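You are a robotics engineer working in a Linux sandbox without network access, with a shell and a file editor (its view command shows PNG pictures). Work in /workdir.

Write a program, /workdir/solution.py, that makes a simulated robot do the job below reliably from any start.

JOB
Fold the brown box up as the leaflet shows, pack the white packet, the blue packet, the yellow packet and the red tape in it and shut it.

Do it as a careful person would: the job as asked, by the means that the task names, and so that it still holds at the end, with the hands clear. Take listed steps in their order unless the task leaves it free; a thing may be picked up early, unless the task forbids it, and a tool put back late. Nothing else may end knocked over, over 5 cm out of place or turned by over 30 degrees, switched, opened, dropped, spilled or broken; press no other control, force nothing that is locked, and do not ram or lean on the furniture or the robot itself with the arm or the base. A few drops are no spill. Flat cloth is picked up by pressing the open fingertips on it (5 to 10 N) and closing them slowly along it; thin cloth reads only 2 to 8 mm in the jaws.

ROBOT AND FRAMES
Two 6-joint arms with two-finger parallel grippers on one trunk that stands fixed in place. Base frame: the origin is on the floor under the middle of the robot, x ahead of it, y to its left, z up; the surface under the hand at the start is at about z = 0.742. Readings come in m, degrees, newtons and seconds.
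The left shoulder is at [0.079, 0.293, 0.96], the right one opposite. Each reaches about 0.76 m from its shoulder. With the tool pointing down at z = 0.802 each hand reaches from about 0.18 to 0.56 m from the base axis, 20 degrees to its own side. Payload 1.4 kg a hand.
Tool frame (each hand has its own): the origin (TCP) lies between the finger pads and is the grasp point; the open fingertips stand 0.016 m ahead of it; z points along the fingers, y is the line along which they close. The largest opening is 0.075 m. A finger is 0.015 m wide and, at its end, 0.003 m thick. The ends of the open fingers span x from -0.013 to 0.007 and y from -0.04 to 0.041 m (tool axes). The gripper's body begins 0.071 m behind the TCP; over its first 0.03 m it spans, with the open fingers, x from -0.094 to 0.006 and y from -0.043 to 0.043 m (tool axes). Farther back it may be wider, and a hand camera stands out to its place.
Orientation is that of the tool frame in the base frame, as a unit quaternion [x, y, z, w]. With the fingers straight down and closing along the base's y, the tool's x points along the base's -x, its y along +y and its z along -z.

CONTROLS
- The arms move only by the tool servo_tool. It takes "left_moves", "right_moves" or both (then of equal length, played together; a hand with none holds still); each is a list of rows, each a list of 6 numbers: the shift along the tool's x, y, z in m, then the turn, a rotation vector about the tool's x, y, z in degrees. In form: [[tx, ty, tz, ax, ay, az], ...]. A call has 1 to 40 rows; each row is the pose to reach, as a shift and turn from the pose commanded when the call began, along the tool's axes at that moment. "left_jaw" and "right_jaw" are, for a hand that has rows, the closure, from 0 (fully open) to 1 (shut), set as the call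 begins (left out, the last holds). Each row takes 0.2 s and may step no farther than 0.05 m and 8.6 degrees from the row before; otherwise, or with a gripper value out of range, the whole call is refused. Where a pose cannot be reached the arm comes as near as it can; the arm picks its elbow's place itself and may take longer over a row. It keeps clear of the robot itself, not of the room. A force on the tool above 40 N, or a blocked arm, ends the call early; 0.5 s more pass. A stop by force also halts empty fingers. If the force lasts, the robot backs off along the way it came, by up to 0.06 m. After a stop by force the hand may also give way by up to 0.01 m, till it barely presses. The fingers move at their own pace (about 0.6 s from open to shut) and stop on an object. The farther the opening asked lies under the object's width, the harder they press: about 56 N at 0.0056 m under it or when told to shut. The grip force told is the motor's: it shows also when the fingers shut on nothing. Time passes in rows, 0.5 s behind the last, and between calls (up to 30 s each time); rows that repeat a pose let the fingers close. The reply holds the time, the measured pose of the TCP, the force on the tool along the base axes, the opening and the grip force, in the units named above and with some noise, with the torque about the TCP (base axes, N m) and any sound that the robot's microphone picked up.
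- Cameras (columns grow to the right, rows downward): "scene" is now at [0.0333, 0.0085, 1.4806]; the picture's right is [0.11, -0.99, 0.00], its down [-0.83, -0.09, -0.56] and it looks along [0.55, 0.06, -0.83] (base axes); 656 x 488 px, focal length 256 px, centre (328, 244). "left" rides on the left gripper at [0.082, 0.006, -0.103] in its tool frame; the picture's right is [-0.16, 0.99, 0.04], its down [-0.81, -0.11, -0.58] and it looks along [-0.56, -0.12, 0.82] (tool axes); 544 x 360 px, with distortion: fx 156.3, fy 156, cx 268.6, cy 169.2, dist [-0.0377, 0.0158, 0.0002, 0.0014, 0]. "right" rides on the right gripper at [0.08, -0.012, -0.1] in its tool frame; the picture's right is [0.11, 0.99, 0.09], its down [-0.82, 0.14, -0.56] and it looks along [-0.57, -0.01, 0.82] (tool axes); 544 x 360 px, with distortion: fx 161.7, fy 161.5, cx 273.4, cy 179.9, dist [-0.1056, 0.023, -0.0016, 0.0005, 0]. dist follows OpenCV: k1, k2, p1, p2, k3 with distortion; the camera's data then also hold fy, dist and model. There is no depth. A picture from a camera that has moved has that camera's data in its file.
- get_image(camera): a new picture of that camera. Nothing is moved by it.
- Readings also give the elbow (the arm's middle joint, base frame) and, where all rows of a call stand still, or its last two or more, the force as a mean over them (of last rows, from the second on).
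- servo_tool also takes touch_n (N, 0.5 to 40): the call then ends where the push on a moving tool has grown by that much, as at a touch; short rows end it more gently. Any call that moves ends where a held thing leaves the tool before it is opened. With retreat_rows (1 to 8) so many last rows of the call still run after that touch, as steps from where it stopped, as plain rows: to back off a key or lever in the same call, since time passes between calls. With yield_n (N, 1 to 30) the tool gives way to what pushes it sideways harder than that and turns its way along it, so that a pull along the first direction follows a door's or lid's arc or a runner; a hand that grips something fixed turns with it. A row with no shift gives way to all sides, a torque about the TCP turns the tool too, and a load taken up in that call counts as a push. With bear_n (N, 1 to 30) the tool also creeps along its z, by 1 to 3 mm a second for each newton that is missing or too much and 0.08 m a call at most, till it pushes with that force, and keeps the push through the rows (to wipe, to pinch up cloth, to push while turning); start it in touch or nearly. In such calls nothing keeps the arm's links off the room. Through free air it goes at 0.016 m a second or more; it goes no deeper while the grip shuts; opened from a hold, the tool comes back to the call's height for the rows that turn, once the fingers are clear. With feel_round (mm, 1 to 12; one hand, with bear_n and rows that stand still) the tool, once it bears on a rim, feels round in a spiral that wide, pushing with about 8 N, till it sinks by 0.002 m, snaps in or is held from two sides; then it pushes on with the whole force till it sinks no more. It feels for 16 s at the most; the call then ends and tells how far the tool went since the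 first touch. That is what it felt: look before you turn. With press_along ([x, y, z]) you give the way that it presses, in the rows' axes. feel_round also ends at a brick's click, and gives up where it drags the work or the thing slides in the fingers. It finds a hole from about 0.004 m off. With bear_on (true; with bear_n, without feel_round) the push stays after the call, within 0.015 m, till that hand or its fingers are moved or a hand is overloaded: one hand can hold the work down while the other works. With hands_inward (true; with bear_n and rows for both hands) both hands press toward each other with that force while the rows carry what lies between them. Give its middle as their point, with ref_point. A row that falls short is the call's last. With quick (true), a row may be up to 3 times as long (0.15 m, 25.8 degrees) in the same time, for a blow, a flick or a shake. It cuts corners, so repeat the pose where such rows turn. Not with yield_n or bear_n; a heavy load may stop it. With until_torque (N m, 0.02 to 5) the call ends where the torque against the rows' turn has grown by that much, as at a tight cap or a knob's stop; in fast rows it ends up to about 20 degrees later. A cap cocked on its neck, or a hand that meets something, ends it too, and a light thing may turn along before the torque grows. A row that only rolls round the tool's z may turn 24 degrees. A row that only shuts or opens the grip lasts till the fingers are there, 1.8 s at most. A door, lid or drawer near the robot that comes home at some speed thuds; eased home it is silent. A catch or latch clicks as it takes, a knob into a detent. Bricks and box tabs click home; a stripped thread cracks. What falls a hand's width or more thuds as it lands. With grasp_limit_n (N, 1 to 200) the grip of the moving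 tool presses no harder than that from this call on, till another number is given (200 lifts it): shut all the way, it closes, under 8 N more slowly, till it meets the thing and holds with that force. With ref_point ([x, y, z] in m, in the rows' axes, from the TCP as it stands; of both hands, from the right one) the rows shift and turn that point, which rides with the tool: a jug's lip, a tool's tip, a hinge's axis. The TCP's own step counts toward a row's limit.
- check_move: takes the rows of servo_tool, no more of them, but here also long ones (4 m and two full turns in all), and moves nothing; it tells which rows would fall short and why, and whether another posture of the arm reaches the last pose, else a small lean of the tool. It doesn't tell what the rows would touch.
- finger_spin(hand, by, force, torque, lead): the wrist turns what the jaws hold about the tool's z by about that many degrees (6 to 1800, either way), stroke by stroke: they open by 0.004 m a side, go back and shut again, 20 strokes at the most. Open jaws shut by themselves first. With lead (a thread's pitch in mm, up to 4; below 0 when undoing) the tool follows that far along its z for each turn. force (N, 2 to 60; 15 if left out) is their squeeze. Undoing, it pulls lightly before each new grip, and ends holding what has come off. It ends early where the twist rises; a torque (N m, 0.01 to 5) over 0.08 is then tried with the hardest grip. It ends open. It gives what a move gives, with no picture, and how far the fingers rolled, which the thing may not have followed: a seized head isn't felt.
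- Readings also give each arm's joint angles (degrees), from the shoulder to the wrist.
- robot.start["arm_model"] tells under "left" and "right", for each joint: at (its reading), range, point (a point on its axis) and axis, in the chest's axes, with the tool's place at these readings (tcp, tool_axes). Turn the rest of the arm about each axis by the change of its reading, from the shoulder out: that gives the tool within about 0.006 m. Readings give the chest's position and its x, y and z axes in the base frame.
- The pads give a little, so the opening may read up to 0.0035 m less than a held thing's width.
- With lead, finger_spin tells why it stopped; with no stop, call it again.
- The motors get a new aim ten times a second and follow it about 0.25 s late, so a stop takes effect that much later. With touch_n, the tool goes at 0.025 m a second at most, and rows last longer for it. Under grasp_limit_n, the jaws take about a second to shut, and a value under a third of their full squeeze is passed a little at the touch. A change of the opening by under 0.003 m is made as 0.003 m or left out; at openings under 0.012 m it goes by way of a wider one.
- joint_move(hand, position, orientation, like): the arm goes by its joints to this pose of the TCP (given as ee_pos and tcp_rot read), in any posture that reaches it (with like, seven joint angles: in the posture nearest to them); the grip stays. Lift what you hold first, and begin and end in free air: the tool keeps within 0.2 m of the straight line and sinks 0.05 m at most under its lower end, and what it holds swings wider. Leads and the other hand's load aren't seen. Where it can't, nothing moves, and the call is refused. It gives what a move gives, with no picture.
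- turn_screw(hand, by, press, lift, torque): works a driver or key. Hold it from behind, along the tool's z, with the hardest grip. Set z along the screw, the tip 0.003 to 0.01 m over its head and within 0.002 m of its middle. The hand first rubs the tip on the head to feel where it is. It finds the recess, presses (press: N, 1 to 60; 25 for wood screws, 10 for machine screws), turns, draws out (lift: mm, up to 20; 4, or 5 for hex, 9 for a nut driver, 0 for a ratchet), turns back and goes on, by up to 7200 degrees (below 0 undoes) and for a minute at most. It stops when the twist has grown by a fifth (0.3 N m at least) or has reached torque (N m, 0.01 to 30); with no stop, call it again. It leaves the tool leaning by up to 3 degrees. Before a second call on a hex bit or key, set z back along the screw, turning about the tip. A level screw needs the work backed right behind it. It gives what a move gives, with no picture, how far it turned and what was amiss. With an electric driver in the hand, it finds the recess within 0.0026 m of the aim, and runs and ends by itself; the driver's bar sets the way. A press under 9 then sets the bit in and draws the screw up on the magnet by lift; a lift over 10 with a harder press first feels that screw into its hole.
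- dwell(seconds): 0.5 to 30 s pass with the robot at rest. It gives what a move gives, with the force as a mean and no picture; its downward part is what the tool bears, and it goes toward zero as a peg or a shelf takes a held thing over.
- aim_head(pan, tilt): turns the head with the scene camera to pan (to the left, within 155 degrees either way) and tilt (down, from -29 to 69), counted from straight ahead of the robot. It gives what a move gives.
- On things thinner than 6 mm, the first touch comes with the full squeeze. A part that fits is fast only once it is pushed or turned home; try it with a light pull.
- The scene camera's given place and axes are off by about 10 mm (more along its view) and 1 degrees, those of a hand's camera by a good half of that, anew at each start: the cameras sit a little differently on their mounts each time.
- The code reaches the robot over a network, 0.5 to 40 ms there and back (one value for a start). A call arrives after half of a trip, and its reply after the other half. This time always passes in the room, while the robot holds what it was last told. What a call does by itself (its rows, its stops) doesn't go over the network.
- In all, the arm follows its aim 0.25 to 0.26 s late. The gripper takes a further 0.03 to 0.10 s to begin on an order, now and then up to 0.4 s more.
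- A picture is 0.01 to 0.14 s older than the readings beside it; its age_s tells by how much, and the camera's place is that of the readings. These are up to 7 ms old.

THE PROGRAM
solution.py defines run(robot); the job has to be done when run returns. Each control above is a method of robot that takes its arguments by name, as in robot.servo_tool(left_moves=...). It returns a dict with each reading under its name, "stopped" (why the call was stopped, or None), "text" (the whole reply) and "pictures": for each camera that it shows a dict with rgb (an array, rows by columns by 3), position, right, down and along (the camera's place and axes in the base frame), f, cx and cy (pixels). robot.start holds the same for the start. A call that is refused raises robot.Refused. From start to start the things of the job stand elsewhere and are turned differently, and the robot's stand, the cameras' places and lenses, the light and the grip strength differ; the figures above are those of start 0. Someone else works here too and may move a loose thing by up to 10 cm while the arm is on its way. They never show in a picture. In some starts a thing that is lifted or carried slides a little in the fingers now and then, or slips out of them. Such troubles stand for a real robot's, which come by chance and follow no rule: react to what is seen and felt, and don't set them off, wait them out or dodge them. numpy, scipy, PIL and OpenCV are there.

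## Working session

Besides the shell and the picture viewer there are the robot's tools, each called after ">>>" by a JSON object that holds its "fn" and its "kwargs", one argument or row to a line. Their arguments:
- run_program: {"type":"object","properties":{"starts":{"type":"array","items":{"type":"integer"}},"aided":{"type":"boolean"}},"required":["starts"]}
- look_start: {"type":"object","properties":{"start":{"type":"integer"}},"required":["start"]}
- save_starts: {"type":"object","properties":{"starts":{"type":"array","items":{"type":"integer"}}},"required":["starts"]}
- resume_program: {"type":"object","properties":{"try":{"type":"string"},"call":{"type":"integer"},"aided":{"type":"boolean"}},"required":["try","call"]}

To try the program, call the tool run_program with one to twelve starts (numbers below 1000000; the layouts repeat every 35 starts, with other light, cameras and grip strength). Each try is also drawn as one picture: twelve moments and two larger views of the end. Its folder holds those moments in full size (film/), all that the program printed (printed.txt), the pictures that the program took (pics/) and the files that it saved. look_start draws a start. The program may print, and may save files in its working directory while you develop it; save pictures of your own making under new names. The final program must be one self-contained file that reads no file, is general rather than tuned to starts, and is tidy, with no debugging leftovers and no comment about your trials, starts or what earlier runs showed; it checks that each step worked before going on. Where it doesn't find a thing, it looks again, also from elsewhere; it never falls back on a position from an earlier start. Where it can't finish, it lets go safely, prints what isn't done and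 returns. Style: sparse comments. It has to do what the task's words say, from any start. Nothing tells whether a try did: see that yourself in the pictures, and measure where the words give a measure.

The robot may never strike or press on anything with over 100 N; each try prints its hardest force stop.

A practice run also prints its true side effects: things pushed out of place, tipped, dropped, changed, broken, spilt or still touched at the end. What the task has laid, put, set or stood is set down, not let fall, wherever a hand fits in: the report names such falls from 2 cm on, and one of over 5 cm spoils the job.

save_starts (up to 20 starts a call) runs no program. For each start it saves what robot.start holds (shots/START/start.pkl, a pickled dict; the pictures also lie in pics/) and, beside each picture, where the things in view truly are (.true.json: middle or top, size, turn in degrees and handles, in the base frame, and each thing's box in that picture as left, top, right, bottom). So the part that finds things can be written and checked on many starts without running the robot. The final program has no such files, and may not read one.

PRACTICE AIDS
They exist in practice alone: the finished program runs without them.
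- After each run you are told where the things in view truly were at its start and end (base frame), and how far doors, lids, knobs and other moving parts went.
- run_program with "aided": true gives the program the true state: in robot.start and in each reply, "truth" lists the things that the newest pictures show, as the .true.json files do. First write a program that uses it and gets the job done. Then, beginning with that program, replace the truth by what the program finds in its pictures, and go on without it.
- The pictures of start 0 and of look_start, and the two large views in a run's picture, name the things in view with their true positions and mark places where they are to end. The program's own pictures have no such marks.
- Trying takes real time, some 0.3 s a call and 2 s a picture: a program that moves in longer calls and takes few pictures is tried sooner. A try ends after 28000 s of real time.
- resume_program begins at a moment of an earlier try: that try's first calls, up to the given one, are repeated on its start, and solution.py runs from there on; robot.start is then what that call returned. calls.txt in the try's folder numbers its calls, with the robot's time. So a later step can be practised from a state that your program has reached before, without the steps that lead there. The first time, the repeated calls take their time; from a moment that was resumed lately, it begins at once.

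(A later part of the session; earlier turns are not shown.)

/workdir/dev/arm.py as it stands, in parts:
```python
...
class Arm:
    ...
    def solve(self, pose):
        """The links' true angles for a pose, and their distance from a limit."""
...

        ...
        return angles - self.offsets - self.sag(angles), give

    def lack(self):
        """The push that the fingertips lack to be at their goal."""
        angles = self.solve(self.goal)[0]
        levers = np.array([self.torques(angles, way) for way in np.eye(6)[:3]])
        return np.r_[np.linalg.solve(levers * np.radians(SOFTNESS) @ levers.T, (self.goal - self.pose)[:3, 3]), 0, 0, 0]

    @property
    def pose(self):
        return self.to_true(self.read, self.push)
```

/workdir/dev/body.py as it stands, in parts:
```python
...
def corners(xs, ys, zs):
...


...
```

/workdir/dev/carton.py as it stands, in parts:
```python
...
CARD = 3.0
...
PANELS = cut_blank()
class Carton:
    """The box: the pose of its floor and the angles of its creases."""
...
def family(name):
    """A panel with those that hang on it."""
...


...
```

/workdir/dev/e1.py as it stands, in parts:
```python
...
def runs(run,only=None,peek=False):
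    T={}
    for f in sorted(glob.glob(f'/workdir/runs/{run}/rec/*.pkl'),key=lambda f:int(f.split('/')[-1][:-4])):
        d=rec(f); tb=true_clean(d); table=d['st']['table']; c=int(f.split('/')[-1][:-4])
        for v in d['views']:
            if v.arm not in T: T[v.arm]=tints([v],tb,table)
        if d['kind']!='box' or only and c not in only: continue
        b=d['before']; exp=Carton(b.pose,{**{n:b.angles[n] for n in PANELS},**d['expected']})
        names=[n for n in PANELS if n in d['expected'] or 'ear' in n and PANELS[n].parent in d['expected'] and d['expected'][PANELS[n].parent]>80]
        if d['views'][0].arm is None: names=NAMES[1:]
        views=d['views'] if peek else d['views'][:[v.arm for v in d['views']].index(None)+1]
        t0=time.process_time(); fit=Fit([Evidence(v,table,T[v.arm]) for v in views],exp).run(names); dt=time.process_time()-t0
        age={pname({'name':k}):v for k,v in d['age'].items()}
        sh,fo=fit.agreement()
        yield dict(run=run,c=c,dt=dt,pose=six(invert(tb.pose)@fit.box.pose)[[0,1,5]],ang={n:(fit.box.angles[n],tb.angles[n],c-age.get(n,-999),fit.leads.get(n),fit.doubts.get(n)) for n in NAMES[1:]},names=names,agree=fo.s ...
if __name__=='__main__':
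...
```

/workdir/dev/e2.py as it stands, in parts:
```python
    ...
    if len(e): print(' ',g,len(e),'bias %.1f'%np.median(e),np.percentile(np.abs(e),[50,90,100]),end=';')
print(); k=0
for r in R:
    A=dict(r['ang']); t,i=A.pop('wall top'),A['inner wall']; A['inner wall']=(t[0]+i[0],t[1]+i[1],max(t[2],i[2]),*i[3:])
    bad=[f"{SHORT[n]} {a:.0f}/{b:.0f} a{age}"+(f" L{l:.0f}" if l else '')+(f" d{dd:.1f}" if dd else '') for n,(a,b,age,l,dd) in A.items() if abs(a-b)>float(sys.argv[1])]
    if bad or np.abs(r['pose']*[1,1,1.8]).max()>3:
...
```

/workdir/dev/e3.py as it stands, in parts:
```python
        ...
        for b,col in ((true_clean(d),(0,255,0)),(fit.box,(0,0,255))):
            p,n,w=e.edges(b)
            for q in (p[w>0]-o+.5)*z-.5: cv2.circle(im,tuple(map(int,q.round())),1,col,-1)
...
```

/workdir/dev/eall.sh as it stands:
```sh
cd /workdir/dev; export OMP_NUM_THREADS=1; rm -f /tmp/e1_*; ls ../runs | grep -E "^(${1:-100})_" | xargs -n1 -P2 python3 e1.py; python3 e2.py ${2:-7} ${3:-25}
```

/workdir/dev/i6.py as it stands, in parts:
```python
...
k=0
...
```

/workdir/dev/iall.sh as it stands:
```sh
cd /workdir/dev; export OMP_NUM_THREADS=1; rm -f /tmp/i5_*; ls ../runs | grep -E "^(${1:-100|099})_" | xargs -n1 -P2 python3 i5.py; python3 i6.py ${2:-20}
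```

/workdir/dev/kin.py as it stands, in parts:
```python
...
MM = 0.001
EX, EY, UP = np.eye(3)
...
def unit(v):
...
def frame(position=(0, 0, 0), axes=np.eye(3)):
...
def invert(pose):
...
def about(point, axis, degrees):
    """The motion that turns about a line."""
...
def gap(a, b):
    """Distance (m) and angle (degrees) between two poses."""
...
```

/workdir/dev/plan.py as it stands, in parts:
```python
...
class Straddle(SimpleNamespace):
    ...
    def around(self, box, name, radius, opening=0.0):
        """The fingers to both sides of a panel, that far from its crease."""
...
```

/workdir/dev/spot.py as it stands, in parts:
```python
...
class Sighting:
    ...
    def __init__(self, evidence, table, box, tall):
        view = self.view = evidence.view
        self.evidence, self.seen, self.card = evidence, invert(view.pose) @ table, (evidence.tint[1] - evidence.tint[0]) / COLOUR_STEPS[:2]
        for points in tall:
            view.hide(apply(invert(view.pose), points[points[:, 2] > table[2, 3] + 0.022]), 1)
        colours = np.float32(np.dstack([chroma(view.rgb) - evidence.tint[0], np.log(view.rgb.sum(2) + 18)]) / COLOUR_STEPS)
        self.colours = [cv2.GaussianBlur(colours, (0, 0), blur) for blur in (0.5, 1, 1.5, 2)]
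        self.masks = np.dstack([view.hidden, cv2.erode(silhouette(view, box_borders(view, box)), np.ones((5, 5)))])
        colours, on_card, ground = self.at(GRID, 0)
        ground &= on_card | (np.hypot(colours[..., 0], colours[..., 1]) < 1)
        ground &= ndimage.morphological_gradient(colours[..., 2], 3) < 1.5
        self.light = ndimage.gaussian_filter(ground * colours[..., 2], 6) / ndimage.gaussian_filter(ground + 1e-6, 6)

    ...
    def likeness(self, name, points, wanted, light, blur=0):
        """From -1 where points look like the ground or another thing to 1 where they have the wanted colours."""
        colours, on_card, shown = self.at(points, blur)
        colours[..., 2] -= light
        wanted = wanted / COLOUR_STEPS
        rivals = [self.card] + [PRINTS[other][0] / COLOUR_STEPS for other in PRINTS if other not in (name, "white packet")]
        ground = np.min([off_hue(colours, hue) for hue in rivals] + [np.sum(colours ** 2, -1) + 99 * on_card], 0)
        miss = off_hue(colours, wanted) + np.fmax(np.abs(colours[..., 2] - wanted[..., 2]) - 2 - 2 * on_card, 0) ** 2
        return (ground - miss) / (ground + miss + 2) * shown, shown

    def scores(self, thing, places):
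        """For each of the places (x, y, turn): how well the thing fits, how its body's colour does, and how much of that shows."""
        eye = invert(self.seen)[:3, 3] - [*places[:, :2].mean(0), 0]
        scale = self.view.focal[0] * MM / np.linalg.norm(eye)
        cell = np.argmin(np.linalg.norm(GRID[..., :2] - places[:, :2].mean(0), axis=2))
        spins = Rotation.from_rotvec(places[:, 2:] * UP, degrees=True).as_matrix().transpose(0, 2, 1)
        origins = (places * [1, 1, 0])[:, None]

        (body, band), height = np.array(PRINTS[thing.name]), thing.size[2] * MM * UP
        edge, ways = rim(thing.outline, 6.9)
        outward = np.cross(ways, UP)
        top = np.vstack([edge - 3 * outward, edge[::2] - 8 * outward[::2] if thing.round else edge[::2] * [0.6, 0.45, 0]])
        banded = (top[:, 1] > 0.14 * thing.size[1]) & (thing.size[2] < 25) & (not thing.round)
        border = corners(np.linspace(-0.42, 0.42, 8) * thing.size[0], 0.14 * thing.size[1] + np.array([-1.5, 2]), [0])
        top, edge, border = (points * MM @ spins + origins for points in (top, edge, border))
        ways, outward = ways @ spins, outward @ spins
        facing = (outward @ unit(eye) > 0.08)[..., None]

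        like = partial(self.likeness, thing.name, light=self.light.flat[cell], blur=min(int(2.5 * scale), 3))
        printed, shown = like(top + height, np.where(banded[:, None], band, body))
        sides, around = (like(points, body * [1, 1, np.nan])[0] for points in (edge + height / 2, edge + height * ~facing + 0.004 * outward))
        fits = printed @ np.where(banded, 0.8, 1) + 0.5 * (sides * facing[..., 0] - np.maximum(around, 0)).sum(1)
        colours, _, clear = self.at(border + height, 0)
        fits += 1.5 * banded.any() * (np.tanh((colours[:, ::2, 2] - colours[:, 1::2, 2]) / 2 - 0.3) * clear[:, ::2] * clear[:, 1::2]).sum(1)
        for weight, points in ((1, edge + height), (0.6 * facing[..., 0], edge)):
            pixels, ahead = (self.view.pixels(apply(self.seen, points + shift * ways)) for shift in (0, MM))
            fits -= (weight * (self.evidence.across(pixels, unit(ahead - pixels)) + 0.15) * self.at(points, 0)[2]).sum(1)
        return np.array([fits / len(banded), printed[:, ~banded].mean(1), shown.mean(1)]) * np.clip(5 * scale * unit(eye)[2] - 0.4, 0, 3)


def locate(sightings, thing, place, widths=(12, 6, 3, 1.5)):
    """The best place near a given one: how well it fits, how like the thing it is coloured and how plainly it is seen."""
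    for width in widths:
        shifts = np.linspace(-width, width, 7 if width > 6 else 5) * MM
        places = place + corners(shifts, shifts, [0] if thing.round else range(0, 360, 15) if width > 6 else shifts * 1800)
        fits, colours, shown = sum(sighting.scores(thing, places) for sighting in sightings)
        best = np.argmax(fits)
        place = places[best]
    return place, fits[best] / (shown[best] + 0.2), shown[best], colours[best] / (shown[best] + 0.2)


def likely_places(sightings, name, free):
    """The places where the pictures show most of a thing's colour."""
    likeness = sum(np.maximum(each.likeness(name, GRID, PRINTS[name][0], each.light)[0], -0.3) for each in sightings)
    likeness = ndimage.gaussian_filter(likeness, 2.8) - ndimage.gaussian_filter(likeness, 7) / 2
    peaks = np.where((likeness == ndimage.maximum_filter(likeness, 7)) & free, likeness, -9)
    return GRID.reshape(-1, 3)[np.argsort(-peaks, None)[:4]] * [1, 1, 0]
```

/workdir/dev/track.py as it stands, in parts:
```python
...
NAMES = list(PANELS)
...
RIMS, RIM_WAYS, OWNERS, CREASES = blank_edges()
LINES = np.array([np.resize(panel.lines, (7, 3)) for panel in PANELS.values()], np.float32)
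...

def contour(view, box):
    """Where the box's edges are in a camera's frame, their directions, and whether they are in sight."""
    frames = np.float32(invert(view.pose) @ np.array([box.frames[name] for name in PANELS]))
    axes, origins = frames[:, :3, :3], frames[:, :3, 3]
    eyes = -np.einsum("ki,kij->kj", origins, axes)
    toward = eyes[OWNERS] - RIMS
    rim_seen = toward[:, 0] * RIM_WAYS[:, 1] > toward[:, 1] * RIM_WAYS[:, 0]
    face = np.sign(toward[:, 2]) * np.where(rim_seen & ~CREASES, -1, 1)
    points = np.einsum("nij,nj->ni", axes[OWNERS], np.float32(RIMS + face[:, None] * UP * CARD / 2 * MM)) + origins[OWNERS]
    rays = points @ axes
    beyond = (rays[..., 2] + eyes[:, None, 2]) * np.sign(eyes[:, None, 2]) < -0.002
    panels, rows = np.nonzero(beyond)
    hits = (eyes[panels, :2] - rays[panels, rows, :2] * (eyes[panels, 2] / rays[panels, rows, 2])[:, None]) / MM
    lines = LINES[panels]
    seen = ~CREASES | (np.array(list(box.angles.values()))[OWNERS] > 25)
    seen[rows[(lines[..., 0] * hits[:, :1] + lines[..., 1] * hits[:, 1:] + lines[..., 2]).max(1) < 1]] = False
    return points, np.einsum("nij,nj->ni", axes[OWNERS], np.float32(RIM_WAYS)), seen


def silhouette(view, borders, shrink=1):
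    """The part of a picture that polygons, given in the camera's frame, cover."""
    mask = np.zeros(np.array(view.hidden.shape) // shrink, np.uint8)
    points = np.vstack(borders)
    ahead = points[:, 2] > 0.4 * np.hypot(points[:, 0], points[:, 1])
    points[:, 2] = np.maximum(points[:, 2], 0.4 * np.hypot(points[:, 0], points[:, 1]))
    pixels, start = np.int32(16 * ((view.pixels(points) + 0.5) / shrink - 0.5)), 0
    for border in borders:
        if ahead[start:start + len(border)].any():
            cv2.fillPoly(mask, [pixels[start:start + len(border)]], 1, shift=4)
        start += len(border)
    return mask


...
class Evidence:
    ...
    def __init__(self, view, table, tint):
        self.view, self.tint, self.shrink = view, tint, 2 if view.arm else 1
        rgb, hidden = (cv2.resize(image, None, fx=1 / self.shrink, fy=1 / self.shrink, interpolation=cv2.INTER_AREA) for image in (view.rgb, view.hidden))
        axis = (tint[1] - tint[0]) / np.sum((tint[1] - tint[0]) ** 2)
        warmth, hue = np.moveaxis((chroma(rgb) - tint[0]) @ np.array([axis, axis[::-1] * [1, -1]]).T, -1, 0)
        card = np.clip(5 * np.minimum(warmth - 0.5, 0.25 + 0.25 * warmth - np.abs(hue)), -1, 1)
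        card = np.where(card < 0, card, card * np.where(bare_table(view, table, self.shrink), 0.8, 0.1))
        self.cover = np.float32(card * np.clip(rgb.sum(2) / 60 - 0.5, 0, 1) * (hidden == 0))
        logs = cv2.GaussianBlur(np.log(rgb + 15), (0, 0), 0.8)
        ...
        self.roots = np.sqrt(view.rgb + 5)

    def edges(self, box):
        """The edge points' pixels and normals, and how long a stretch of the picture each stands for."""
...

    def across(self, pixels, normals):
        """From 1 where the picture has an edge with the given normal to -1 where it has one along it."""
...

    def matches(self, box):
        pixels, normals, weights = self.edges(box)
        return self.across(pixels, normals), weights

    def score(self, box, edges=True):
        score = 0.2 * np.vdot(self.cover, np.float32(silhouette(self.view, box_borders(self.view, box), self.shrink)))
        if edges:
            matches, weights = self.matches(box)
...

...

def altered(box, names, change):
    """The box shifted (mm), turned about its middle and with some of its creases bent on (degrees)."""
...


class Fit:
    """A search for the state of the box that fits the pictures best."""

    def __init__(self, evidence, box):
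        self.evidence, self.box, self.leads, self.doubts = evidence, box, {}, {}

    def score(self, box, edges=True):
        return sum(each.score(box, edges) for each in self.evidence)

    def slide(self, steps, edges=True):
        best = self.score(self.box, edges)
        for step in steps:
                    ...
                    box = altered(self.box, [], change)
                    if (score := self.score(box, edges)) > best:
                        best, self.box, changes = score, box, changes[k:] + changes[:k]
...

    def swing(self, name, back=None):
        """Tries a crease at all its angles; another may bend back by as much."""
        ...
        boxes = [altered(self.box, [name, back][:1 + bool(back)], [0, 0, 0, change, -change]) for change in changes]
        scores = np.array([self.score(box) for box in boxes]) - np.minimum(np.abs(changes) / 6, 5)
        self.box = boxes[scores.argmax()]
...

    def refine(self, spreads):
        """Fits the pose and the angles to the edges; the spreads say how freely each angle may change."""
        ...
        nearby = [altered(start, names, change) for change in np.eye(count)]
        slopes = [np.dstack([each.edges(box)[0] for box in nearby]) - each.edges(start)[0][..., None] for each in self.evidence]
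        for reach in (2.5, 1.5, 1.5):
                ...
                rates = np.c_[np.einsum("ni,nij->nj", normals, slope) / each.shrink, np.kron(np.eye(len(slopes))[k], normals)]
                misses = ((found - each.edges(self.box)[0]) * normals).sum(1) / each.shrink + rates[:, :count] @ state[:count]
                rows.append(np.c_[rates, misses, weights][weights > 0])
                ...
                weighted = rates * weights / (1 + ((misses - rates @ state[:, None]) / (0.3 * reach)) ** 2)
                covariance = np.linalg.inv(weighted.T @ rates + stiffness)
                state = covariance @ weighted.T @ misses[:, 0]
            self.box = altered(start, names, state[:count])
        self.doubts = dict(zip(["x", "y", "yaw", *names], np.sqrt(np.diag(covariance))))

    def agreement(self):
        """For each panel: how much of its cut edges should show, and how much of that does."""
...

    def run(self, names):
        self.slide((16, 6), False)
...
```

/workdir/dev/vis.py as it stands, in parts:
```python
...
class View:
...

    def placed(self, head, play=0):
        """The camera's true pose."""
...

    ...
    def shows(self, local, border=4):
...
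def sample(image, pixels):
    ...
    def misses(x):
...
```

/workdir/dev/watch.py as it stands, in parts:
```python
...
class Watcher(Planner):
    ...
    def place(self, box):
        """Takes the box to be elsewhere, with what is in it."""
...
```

```bash
cd /workdir/dev; export OMP_NUM_THREADS=1; python3 - <<'E'
s=open('spot.py').read()
s=s.replace('''        self.colours = [cv2.GaussianBlur(colours, (0, 0), blur) for blur in (0.5, 1, 1.5, 2)]
''','''        self.colours = [np.dstack([cv2.GaussianBlur(colours, (0, 0), k / 2), ndimage.morphological_gradient(colours[..., 2], 2 * k + 1)]) for k in (1, 2, 3, 4)]
''')
s=s.replace("np.sum(colours ** 2, -1) + 99","np.sum(colours[..., :3] ** 2, -1) + 99")
s=s.replace('''        return (ground - miss) / (ground + miss + 2) * shown, shown
''','''        return (ground - miss) / (ground + miss + 2) * shown, np.tanh(colours[..., 3] / 3) * shown, shown
''')
s=s.replace('''        printed, shown = like(''','''        printed, busy, shown = like(''')
s=s.replace('''        sides, around = (like(points, body * [1, 1, np.nan])[0] for points in (edge + height / 2, edge + height * ~facing + 0.004 * outward))
        fits = printed @ np.where(banded, 0.8, 1) + 0.5 * (sides * facing[..., 0] - np.maximum(around, 0)).sum(1)
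''','''        sides, around = (like(points, body * [1, 1, np.nan]) for points in (edge + height / 2, edge + height * ~facing + (3 + 1 / scale) * MM * outward))
        fits = printed @ np.where(banded, 0.6, 1) + (busy - 0.5 * shown) @ banded
        fits += 0.5 * (sides[0] * facing[..., 0] - np.maximum(around[0], around[1]) + 0.3 * around[2]).sum(1)
''')
a=s.index('def locate'); b=s.index('def likely_places')
s=s[:a]+'''def locate(sightings, thing, place, widths=(12, 6, 3, 1.5)):
    """The best place near a given one: how well it fits, how like the thing it is coloured and how plainly it is seen."""
    wide = widths[0] > 6
    shifts = np.linspace(-widths[0], widths[0], 5 + 2 * wide) * MM
    places = place + corners(shifts, shifts, [0] if thing.round else range(0, 360, 15) if wide else shifts * 1800)
    fits, colours, shown = sum(sighting.scores(thing, places) for sighting in sightings)
    if len(widths) == 1:
        best = np.argmax(fits)
        return places[best], fits[best] / (shown[best] + 0.2), shown[best], colours[best] / (shown[best] + 0.2)
    sectors = (places[:, 2] - place[2] + 40) // 90
    starts = [places[np.argmax(np.where(sectors == sector, fits, -99))] for sector in set(sectors)]
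    return max((locate(sightings, thing, start, widths[1:]) for start in starts), key=lambda found: found[1] * found[2] ** 0.5)


'''+s[b:]
s=s.replace("np.argsort(-peaks, None)[:4]","np.argsort(-peaks, None)[:3]").replace("widths=(12, 6, 3, 1.5)","widths=(13, 6, 3, 1.5)")
open('spot.py','w').write(s)
E
bash iall.sh "100|099" 20 2>&1 | tail -40
```

```text
560 cpu 0.5431979711410715
white packet 131 err [2.24 5.   8.49] [1.8 1.8 3.6] fit [0.19 0.74 1.04] col [0.13 0.24 0.54] false 0.13 1.9 0.29 141/470; 0.21 0.4 0.33 154/684; 0.23 0.8 0.40 161/760;
   149 176  [ -1.   5. -13.] 0.54 1.1 0.41 near [ 1.  2. -2.] 0.90 1.1 0.54
   152 764  [  4. -19.   3.] 0.55 1.5 0.35 near [ 6. -6.  0.] 0.19 1.6 0.13
   161 789  [6. 4. 2.] 1.14 2.3 0.59 near [6. 4. 2.] 1.12 2.3 0.58
blue packet 126 err [2.24 5.   7.21] [0.  3.6 3.6] fit [0.82 1.03 1.21] col [0.48 0.6  0.72] false 0.48 1.5 0.21 154/672; 0.50 1.1 0.34 150/758; 0.50 1.1 0.34 150/743;
   152 764  [  2. -15.   2.] 1.18 1.0 0.73 near [ 4. -6.  2.] 0.95 1.2 0.76
   161 789 * [7. 0. 1.] 1.05 2.1 0.76 near [6. 1. 0.] 1.03 2.2 0.79
   161 804  [   0.    1. -179.] 1.16 3.6 0.68 near [-1.  1. -2.] 1.08 3.6 0.85
yellow packet 126 err [2.12 4.21 7.81] [1.8 1.8 5.4] fit [0.37 0.8  1.05] col [0.2  0.39 0.65] false 0.37 0.5 0.16 159/240; 0.50 0.3 0.75 154/128; 0.59 0.4 0.48 154/57;
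   152 764  [  3. -16.   2.] 0.62 0.9 0.70 near [ 5. -6.  4.] 0.37 1.0 0.43
   161 760  [ -2. -12. 177.] 0.76 0.8 0.70 near [2. 1. 0.] 0.79 0.7 0.69
red tape 131 err [2.   4.12 6.08] [0. 0. 0.] fit [0.02 0.8  1.34] col [-0.02  0.38  0.77] false
   152 764  [  1. -16.   0.] 0.51 2.8 0.40 near [ 0. -6.  0.] 0.02 3.1 -0.02
9
```

```bash
cd /workdir/dev; export OMP_NUM_THREADS=1; mkdir -p old/v5; cp *.py old/v5/; python3 - <<'E'
s=open('track.py').read()
a=s.index('def contour'); b=s.index('def silhouette')
s=s[:a]+'''def edges(view, box, thickness=CARD):
    """The pixels and normals of the box's edge points, and how long a stretch of the picture each stands for."""
    frames = np.float32(invert(view.pose) @ np.array([box.frames[name] for name in PANELS]))
    axes, origins = frames[:, :3, :3], frames[:, :3, 3]
    eyes = -np.einsum("ki,kij->kj", origins, axes)
    toward = eyes[OWNERS] - RIMS
    rim_seen = toward[:, 0] * RIM_WAYS[:, 1] > toward[:, 1] * RIM_WAYS[:, 0]
    face = np.sign(toward[:, 2]) * np.where(rim_seen & ~CREASES, -1, 1)
    points = np.einsum("nij,nj->ni", axes[OWNERS], np.float32(RIMS + face[:, None] * UP * thickness / 2 * MM)) + origins[OWNERS]
    rays = points @ axes
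    panels, rows = np.nonzero((rays[..., 2] + eyes[:, None, 2]) * np.sign(eyes[:, None, 2]) < -0.002)
    hits = (eyes[panels, :2] - rays[panels, rows, :2] * (eyes[panels, 2] / rays[panels, rows, 2])[:, None]) / MM
    lines, pixels = LINES[panels], view.pixels(points)
    seen = (~CREASES | (np.array(list(box.angles.values()))[OWNERS] > 25)) & view.shows(points) & (sample(view.hidden, pixels) == 0)
    seen[rows[(lines[..., 0] * hits[:, :1] + lines[..., 1] * hits[:, 1:] + lines[..., 2]).max(1) < 1]] = False
    along = view.pixels(points + np.einsum("nij,nj->ni", axes[OWNERS], np.float32(RIM_WAYS * MM))) - pixels
    return pixels, unit(along)[:, ::-1] * [-1, 1], seen * np.minimum(6 * np.hypot(*along.T) / view.shrink, 3)


def altered(box, names, change):
    """The box shifted (mm), turned about its middle and with some of its creases bent on (degrees)."""
    motion = frame([change[0] * MM, change[1] * MM, 0]) @ about(0.06 * EY, UP, change[2])
    return Carton(box.pose @ motion, {**box.angles, **{name: box.angles[name] + more for name, more in zip(names, change[3:])}})


def sharpness(view, box, name, found=1):
    """The inverse variance with which a picture tells a crease's angle."""
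    pixels, normals, weights = edges(view, box, 0)
    rates = ((edges(view, altered(box, [name], [0, 0, 0, 1]), 0)[0] - pixels) * normals).sum(1) / view.shrink
    shares = weights * found * ~CREASES * np.isin(OWNERS, [NAMES.index(each) for each in family(name)])
    return shares @ (rates / (0.4 + 0.2 * weights)) ** 2 / (shares.sum() + 6)


'''+s[b:]
a=s.index('    def edges(self, box)'); b=s.index('    def across')
s=s[:a]+s[b:]
a=s.rindex('def altered'); b=s.index('class Fit')
s=s[:a]+s[b:]
s=s.replace("self.edges(box)","edges(self.view, box)").replace("each.edges(box)[0] for box in nearby]) - each.edges(start)[0]","edges(each.view, box, 0)[0] for box in nearby]) - edges(each.view, start, 0)[0]").replace("each.edges(self.box)","edges(each.view, self.box)")
s=s.replace("self.view, self.tint, self.shrink = view, tint, 2 if view.arm else 1","self.view, self.tint, self.shrink = view, tint, view.shrink")
s=s.replace("self.evidence, self.box, self.leads, self.doubts = evidence, box, {}, {}","self.evidence, self.box, self.expected, self.leads = evidence, box, box, {}")
s=s.replace('def swing(self, name, back=None):','def swing(self, name, back=None, reluctance=5):').replace("np.minimum(np.abs(changes) / 6, 5)","reluctance * np.minimum(np.abs(changes) / 30, 1)")
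s=s.replace('''                covariance = np.linalg.inv(weighted.T @ rates + stiffness)
                state = covariance @ weighted.T @ misses[:, 0]
''','''                state = np.linalg.solve(weighted.T @ rates + stiffness, weighted.T @ misses[:, 0])
''').replace('''        self.doubts = dict(zip(["x", "y", "yaw", *names], np.sqrt(np.diag(covariance))))
''','')
a=s.index('    def run(self')
s=s[:a]+'''    def doubt(self, name):
        """How many degrees a crease's angle may be off."""
        told = sum(sharpness(each.view, self.box, name, each.matches(self.box)[0] > 0.3) for each in self.evidence)
        return max((told + 1e-3) ** -0.5, 10 - self.leads.get(name, 10))

    def roam(self):
        """Searches far and wide."""
        boxes = [altered(self.box, [], change) for change in corners(range(-180, 181, 20), range(-240, 241, 20), range(-60, 61, 10))]
        self.box = max(boxes, key=lambda box: self.score(box, False))
        return self

    def run(self, names, fixed=()):
        """Fits the pose and the named creases, and others only where the pictures speak against them."""
        def spreads():
            return {name: 6 if name in self.leads else 0.6 for name, angle in self.box.angles.items()
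                    if name in self.leads or abs(angle) > 4 and name not in fixed}

        self.slide((16, 6), False)
        for _ in range(3):
            changed = [self.swing(name) for name in names]
            changed += [self.swing(PANELS[name].parent, name) for name in names if PANELS[name].parent in names and "ear" not in name and "wing" not in name]
            before = self.box.pose
            self.slide((4, 1.5))
            if gap(before, self.box.pose)[0] < 0.003 and (len(names) < 2 or not any(changed)):
                break
        self.refine(spreads())
        shown, found = self.agreement()
        for name in np.array(NAMES)[found < 0.5 * shown - 4]:
            if name not in (*names, "floor") and not self.swing(name, reluctance=30):
                del self.leads[name]
        if len(self.leads) > len(names):
            self.refine(spreads())
        shown, found = self.agreement()
        self.agreed = found.sum() / (shown.sum() + 30)
        return self
'''
s=s.replace("def score(self, box, edges=True)","def score(self, box, finely=True)").replace("        if edges:","        if finely:").replace("each.score(box, edges)","each.score(box, finely)").replace("def slide(self, steps, edges=True)","def slide(self, steps, finely=True)").replace("self.score(self.box, edges)","self.score(self.box, finely)").replace("self.score(box, edges)","self.score(box, finely)")
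open('track.py','w').write(s)
s=open('vis.py').read()
s=s.replace('''    def placed(self''','''    @property
    def shrink(self):
        return 2 if self.arm else 1

    def placed(self''')
open('vis.py','w').write(s)
s=open('e1.py').read()
s=s.replace("fit.leads.get(n),fit.doubts.get(n))","fit.leads.get(n),fit.doubt(n))").replace("agree=fo.sum()/sh.sum(),shown=sh.sum(),odd=fit.odd,doubt=[fit.doubts[k] for k in('x','y','yaw')])","agree=fit.agreed)")
open('e1.py','w').write(s)
s=open('e3.py').read().replace("e.edges(b)","edges(v,b)"); open('e3.py','w').write(s)
s=open('e2.py').read().replace("print(); k=0","""print(); k=0
D=np.array([(r['ang'][n][4],abs(r['ang'][n][0]-r['ang'][n][1])) for r in R if len(r['names'])<9 for n in r['names'] if r['ang'][n][2]<9 and n not in('wall top','inner wall')])
for a,b in ((0,2),(2,3),(3,4),(4,5),(5,7),(7,99)): e=D[(D[:,0]>=a)&(D[:,0]<b),1]; print('doubt',a,len(e),np.percentile(e,[50,90,100]),end='; ')
print()"""); open('e2.py','w').write(s)
E
bash eall.sh 100 7 45
```

```text
362 cpu 0.3 pose 50/95/max [0.8 0.8 0.3] [2.4 2.3 0.9] [ 4.3 33.5  1.4] agree [44.5 68.9 78.8]
  side 126 bias 0.0 [ 1.2  3.6 24.2];  ear 119 bias -0.2 [  1.2   4.  109.8];  wing 117 bias 3.1 [ 3.2  6.1 14.6];  flap 21 bias 1.3 [ 2.  17.8 21.6];  front wall 36 bias -0.4 [ 2.5  3.9 47.9];  back wall 25 bias 1.1 [ 1.5  7.4 12.8];  lid 20 bias -0.8 [1.4 3.9 7. ];
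doubt 0 73 [ 1.2  3.9 12.8]; doubt 2 123 [1.3 4.3 5.5]; doubt 3 38 [ 1.3  5.  12.8]; doubt 4 40 [1.9 5.  7.3]; doubt 5 47 [2.2 4.6 9.6]; doubt 7 26 [ 3.1 16.2 21.6]; 
141 183 [-0.3 -0.8 -0.1] 0.70 LBe -15/0 a0 L4 d13.7
141 315 [ 0.2 -2.2 -0.1] 0.82 in 25/0 a0 L16 d5.3
141 343 [ 0.1 -2.9  0. ] 0.84 in 27/10 a0 L40 d4.9
141 358 [-1.5 -2.6 -0.1] 0.83 in 27/18 a0 L43 d5.1
141 448 [-0.9  0.6  0.1] 0.79 in 190/179 a0 L24 d2.7
141 470 [ 0.3 -0.9 -0.2] 0.85 Lw 2/11 a0 L6 d7.4
141 540 [-0.  -1.5 -0.2] 0.83 in 189/179 a30 L69 d2.7 Rs 66/91 a0 L31 d3.2 RFe 98/90 a94 L2 d8.0 RBe 0/88 a0 L11 d4.0
141 636 [ 0.1 -3.1 -0.2] 0.81 in 188/179 a0 L70 d31.6
145 307 [-1.8 -2.   0.1] 0.79 in 23/15 a0 L32 d6.4 LFe 83/76 a0 d3.7
147 102 [-3.   0.1 -0.3] 0.69
147 134 [-4.3  0.2  0. ] 0.77
147 252 [-1.6 -2.  -0.5] 0.73 Rw 12/0 a29 L5 d9.1 Ls 19/29 a0 L11 d16.1
149 50 [-3.6  0.2  0.4] 0.77
149 162 [-3.  -1.8  0.7] 0.80
149 330 [-1.6 -0.5  0.9] 0.80 RBe 2/90 a0 L4 d6.5
149 432 [-2.4  1.2  0.5] 0.76 in 188/179 a0 L119 d2.6
149 530 [0.1 0.  1.1] 0.82 in 192/179 a30 L76 d10.6 Rs 71/89 a0 L54 d3.2 RFe 98/90 a30 L9 d3.4 RBe 0/90 a0 L21 d5.0 Lw 96/88 a0 L8 d10.3
149 544 [0.1 0.7 0.5] 0.82 Rs 69/89 a5 L2 d8.3
149 592 [0.8 0.  1.2] 0.81 Rs 70/89 a0 L5 d4.9
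150 346 [ 1.2 -1.   0. ] 0.71 LFe 82/89 a0 L9 d2.6
150 484 [2.  0.2 0.1] 0.78 Lw 35/25 a0 L25 d6.1
150 505 [ 1.5 -0.1 -0.2] 0.80 Lw 41/34 a4 L58 d4.5
150 632 [ 0.  -2.3 -0.3] 0.73 in 187/179 a16 L86 d5.5
150 708 [-0.4 -1.8  0.1] 0.72 flap 70/57 a3 d2.9
150 780 [-1.9  0.8  0.1] 0.72 in 189/179 a0 L42 d2.9
150 806 [-1.4 -2.2  0.2] 0.74 flap 103/85 a0 L24 d31.6
152 294 [-0.3 -1.4  0.2] 0.76 in 21/10 a0 L11 d7.6
152 306 [-0.3 -1.2  0.2] 0.77 in 24/15 a0 L6 d6.9
152 692 [ 0.8 -1.  -0.1] 0.69 flap 70/54 a2 d2.4
152 764 [-3.  15.2  1.4] 0.79 bw 95/86 a0 L443 d0.7
152 793 [0.3 0.3 0.9] 0.83 flap 104/85 a0 L28 d31.6
154 230 [-0.2  0.5 -0.1] 0.84 Ls 84/77 a0 d3.8
154 327 [0.3 0.1 0.4] 0.71 LFe 78/86 a0 d2.5
154 386 [-1.4  1.4  0.2] 0.74 in 186/179 a0 L77 d2.4
154 482 [-0.8  1.7  0.3] 0.72 in 198/179 a30 L35 d5.2 Rs 67/90 a30 L11 d3.6
154 698 [ 0.2 12.6  0.4] 0.78 in 189/179 a3 L31 d2.3 bw 91/79 a0 L370 d0.6
154 718 [-0.4 33.4 -1.1] 0.45 fw 48/90 a5 L36 d9.7 bw 56/47 a3 L271 d0.6 flap 41/54 a1 L25 d3.4
159 50 [-3.3 -0.6 -0.8] 0.79
159 64 [-3.5 -0.8 -0.7] 0.80
159 148 [-0.1 -0.9 -0.8] 0.84 Rw 11/0 a50 L33 d7.2
159 270 [ 0.3 -2.  -0.1] 0.81 in 23/10 a0 L33 d7.1
159 286 [-0.3 -1.5 -0.1] 0.83 in 24/15 a0 L26 d6.6
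159 358 [ 0.8 33.5 -0.3] 0.53 fw 4/52 a0 L18 d4.2 in 78/60 a0 L13 d3.0 lid 8/0 a74 L46 d4.6 flap 86/0 a48 L1 d9.0 RFe 0/86 a0 L14 d4.9 RBe -21/89 a0 L15 d5.0 Ls 75/87 a0 L13 d5.2
159 400 [-1.3  1.   0.2] 0.80 in 187/179 a0 L97 d2.7
161 106 [ 0.2 -1.1 -0.5] 0.70 RBe 19/0 a0 L8 d11.7 Ls 26/34 a0 L3 d23.5
60 bad
```

```bash
cd /workdir/dev; export OMP_NUM_THREADS=1; rm -f ../view/a.png; python3 e3.py 149/530 152/692 159/358 152/764
```

```text
(no output)
```

View /workdir/view/a.png

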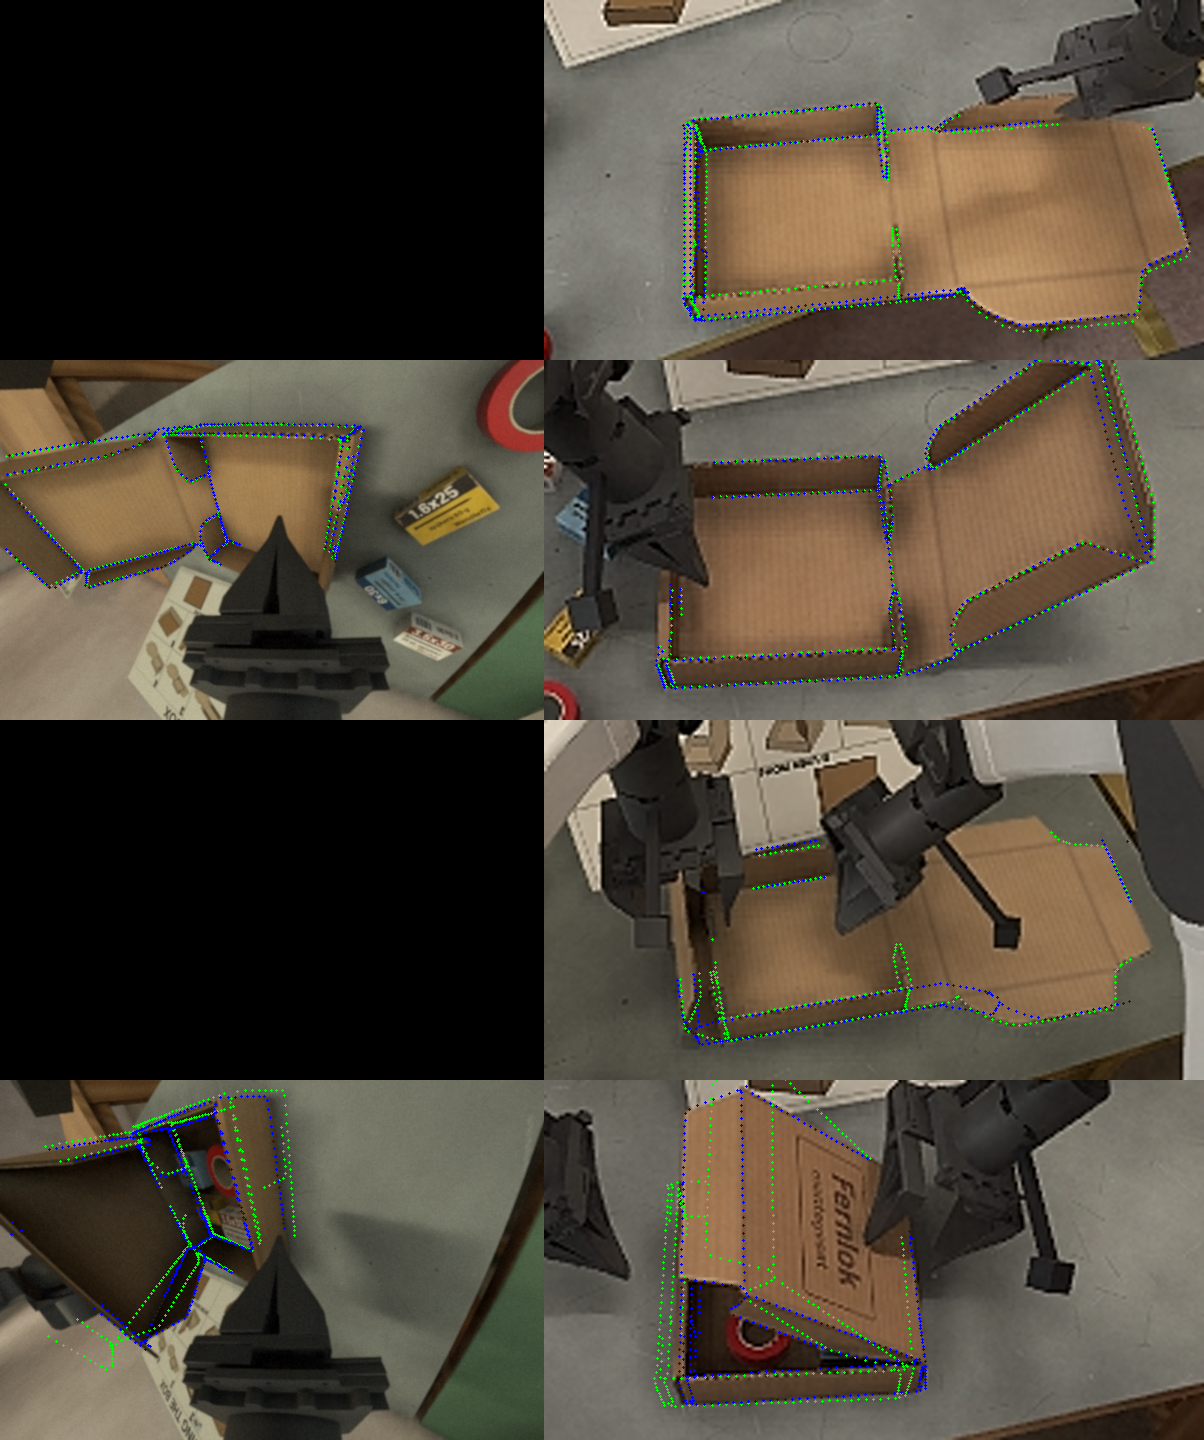

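```bash
cd /workdir/dev; sed -n '1,42p' plan.py; sed -n '/^class Planner/,/def clutter/p' plan.py | head -22; sed -n 1,32p kin.py; cat build.py mock.py; sed -n '/def fold_ear/,/def crease_top/p' fold.py | sed -n '28,56p'
```

```text
from rig import *

# ---------------------------------------------------------------- planning


class Stance:
    """A hand's pose and opening, the force and torque that it pushes with, and the box as it then is."""

    def __init__(self, pose, opening=0.0, push=(), box=None):
        self.pose, self.opening, self.push, self.box = pose, opening, np.r_[push, np.zeros(6)][:6], box

    def but(self, **changes):
        return Stance(**{**vars(self), **changes})

    def shifted(self, shift):
        return self.but(pose=frame(shift) @ self.pose, push=())

    def backed(self, distance):
        return self.shifted(-distance * self.pose[:3, 2])


class Straddle(SimpleNamespace):
    """A way to hold the jaws across a crease. Places are (out, up) in mm from the crease."""

    def at(self, inner, tilt, opening, press=0.0, share=0.0, moment=0.0, drag=0.0):
        """The inner fingertip at a place; the press acts that share of the way to the outer one."""
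        axes = turn(tilt * EX)
        across = axes[:, 1] * opening * MM
        middle = np.r_[self.along, inner] * MM + across / 2 + axes[:, 2] * 7.5 * MM * abs(sind(self.lean))
        pose = self.hinge @ frame(middle, axes @ turn(self.lean * EY) @ turn(self.flip * UP) @ DOWN)
        torque = np.cross(self.hinge[:3, :3] @ across * (share - 0.5), -press * UP) + moment * self.hinge[:3, 0]
        return Stance(pose, opening * MM, np.r_[-press * UP - drag * self.hinge[:3, 1], torque])

    def around(self, box, name, radius, opening=0.0):
        """The fingers to both sides of a panel, that far from its crease."""
        way = Straddle(**{**vars(self), "hinge": box.frames[name] @ PANELS[name].hinge})
        return way.at((radius, opening / 2), -90, opening).but(box=box)


class Poke(SimpleNamespace):
    """A way to hold the fingers, with fixed axes, against the card."""

class Planner(Rig):
    demand, whim, ignored = 0.0, 0.0, ()
    random = np.random.default_rng(0)

    def other(self, arm):
        return self.left if arm is self.right else self.right

    def straddles(self, name, places, leans=(0,), tilts=(0,), arms=None):
        hinge = self.box.crease(name)[0]
        return [Straddle(arm=arm, hinge=hinge, along=along, flip=flip, lean=lean, tilt=tilt,
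                         cost=abs(lean) / 60 + abs(along - places[0]) / 400 + (tilts[0] - tilt) / 25)
                for arm, along, flip, lean, tilt in product(arms or self.arms, places, (0, 180), leans, tilts)]

    def pokes(self, place, leans=(15, 0, 30, 42), rolls=(0, -45, 45, -90, 90), banks=(0,), arms=None):
        """Ways that lean out from the shoulder."""
        ways = []
        for arm, lean, roll, bank in product(arms or self.arms, leans, rolls, banks):
            heading = np.degrees(np.arctan2(*(place - arm.points[0])[1::-1]))
            axes = turn(heading * UP) @ turn(-lean * EY) @ turn(bank * EX) @ turn(roll * UP) @ DOWN
            ways.append(Poke(arm=arm, axes=axes, place=place, cost=(abs(lean - leans[0]) + abs(bank)) / 60 + abs(roll) / 400))
            ways[-1].dbg = lean, roll, bank  #D
        return ways
import heapq
from contextlib import suppress
from functools import lru_cache, partial
from itertools import islice, product
from types import SimpleNamespace

import cv2
import numpy as np
from scipy import ndimage
from scipy.optimize import least_squares
from scipy.spatial import ConvexHull
from scipy.spatial.distance import cdist
from scipy.spatial.transform import Rotation

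MM = 0.001
EX, EY, UP = np.eye(3)


WHYS = {}  #D
def log(*a):  #D
    with open('log.txt', 'a') as f: print(*a, file=f)  #D
class Failed(Exception):
    pass


class NoWay(Failed):
    pass


class Setback(Failed):
    pass

import sys,re
out=[]
for f in sys.argv[1:]:
    t=open(f'/workdir/dev/{f}.py').read()
    t=re.sub(r'(?m)^from \w+ import \*\n','',t)
    out.append(t.strip('\n'))
open('/workdir/solution.py','w').write('\n\n\n'.join(out)+'\n')
from dbg import *
import sys, kin, traceback
class Fake:
    calls=0; Refused=KeyError
    def __init__(s,st): s.start=st
    def dwell(s,**k): pass
class Mock(Dev):
    def say(s,*a): pass
    def send(s,rows,jaws=None,**o):
        for a,r in rows.items():
            a.aim=r[-1]; q,g=a.motors(a.goal,a.push); a.read=a.forward(q+g*SAG/(SAG+SOFTNESS))
            if jaws and a in jaws: a.opening=jaws[a] or {10:s.width,25:.003,38:.003}.get(o.get('grasp_limit_n'),0)
        return dict(stopped=None)
    def planned(s,m,a,w):
        Dev.planned(s,m,a,w)
        if m.__name__==s.stop: raise Failed('stop')
        if m.__name__=='carry': s.width=w[1].width
    def jump(s,a,p): a.goal=a.aim=p; a.read=a.forward(a.motors(p)[0])
    def watch(s,arm,angles):
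        s.box=s.box.bent(angles)
    def watch_thing(s,arm,name): pass
    def dwell(s,t): pass
def setup(n):
    L=pickle.load(open('/workdir/dev/layouts.pkl','rb'))[n]
    m=Mock(Fake(pickle.load(open(f'/workdir/shots/{n}/start.pkl','rb')))); m.width=0
    m.box=Carton(L['b']@frame([0,0,.0015])); m.furnish(L['t'],L['t']@frame([.355,0,0]))
    m.things={k:Thing(k,frame([*t['centre'][:2],L['z']],turn(UP*t['yaw']))) for k,t in L['T'].items() if k in SIZES}
    for a in m.arms: m.jump(a,m.parked(a))
    return m
if __name__=='__main__':
  for n in map(int,sys.argv[1:]):
    os.makedirs(f'/tmp/mock/{n}',exist_ok=True); os.chdir(f'/tmp/mock/{n}'); open('log.txt','w'); t0=time.time()
    m=setup(n); res='ok'; m.stop=os.environ.get('STOP')
    try: m.work()
    except Failed as e: res=f'FAILED {e} {WHYS}'
    T=open('log.txt').read()
    print(n,'%.0fs'%(time.time()-t0),'drags',T.count('0 drag'),'carries',T.count('0 carry'),'slides',T.count('0 slide'),'lacks',T.count('lacks'),res,flush=True)
        self.leave(pin.arm, pin.path[0])
        self.park(pin.arm)
        self.watch(arm, {name: SPRING * held})

    def behind(self, way, wall, mark, opening, force=0.0):
        """The outer pad against the front wall or the panels on it, its tip level with a mark that far (mm) from the floor."""
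        bends = np.cumsum([wall, self.box.angles["wall top"], self.box.angles["inner wall"]])
        ends = np.cumsum([0] + [PANELS[name].length for name in STANDING])
        chain = np.vstack([[0, 0], np.cumsum(np.diff(ends)[:, None] * np.c_[cosd(bends), sind(bends)], 0)])
        profile = np.vstack([[np.interp(mark, ends, line) for line in chain.T], chain[ends > mark]])
        across, back = turn(way.tilt * UP)[:2, :2].T
        tip = across * (np.max(profile @ across) + CARD / 2) + back * (profile[0] @ back)
        tip += back * max(0, 3 - tip[1]) / back[1]
        push = way.hinge[:3, :3] @ turn(135 * EX) @ unit(np.r_[0, profile[np.argmax(profile @ across)]]) * force
        return way.at(tip - across * opening, way.tilt, opening).but(push=push, box=self.box.bent({"front wall": wall}))

    def raise_front(self):
        """Lifts the inner wall's edge, so that the front wall's crease gives, while the other hand holds the floor down."""
        def path(way):
            start = self.behind(way, wall, 92, 30).shifted(0.008 * way.hinge[:3, 1])
            end = self.behind(way, 42, 92, 50).shifted(0.012 * way.hinge[:3, 1])
            return [start.backed(0.04), start, *(self.behind(way, bend, 92, 50, 4) for bend in np.linspace(wall, 76, 8)), end, end.backed(0.04)]

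        wall = self.box.angles["front wall"]
        ways = self.straddles("front wall", (0, -25, 25, -50), (0, -12, 12, -24), (-36, -42))
        way, pin = first(self.pinned(self.ranked(ways, path, STANDING), list(product((0, 35), (10, -20, 35))), 18), "the inner wall")
        yield way, pin

        arm = way.arm
```

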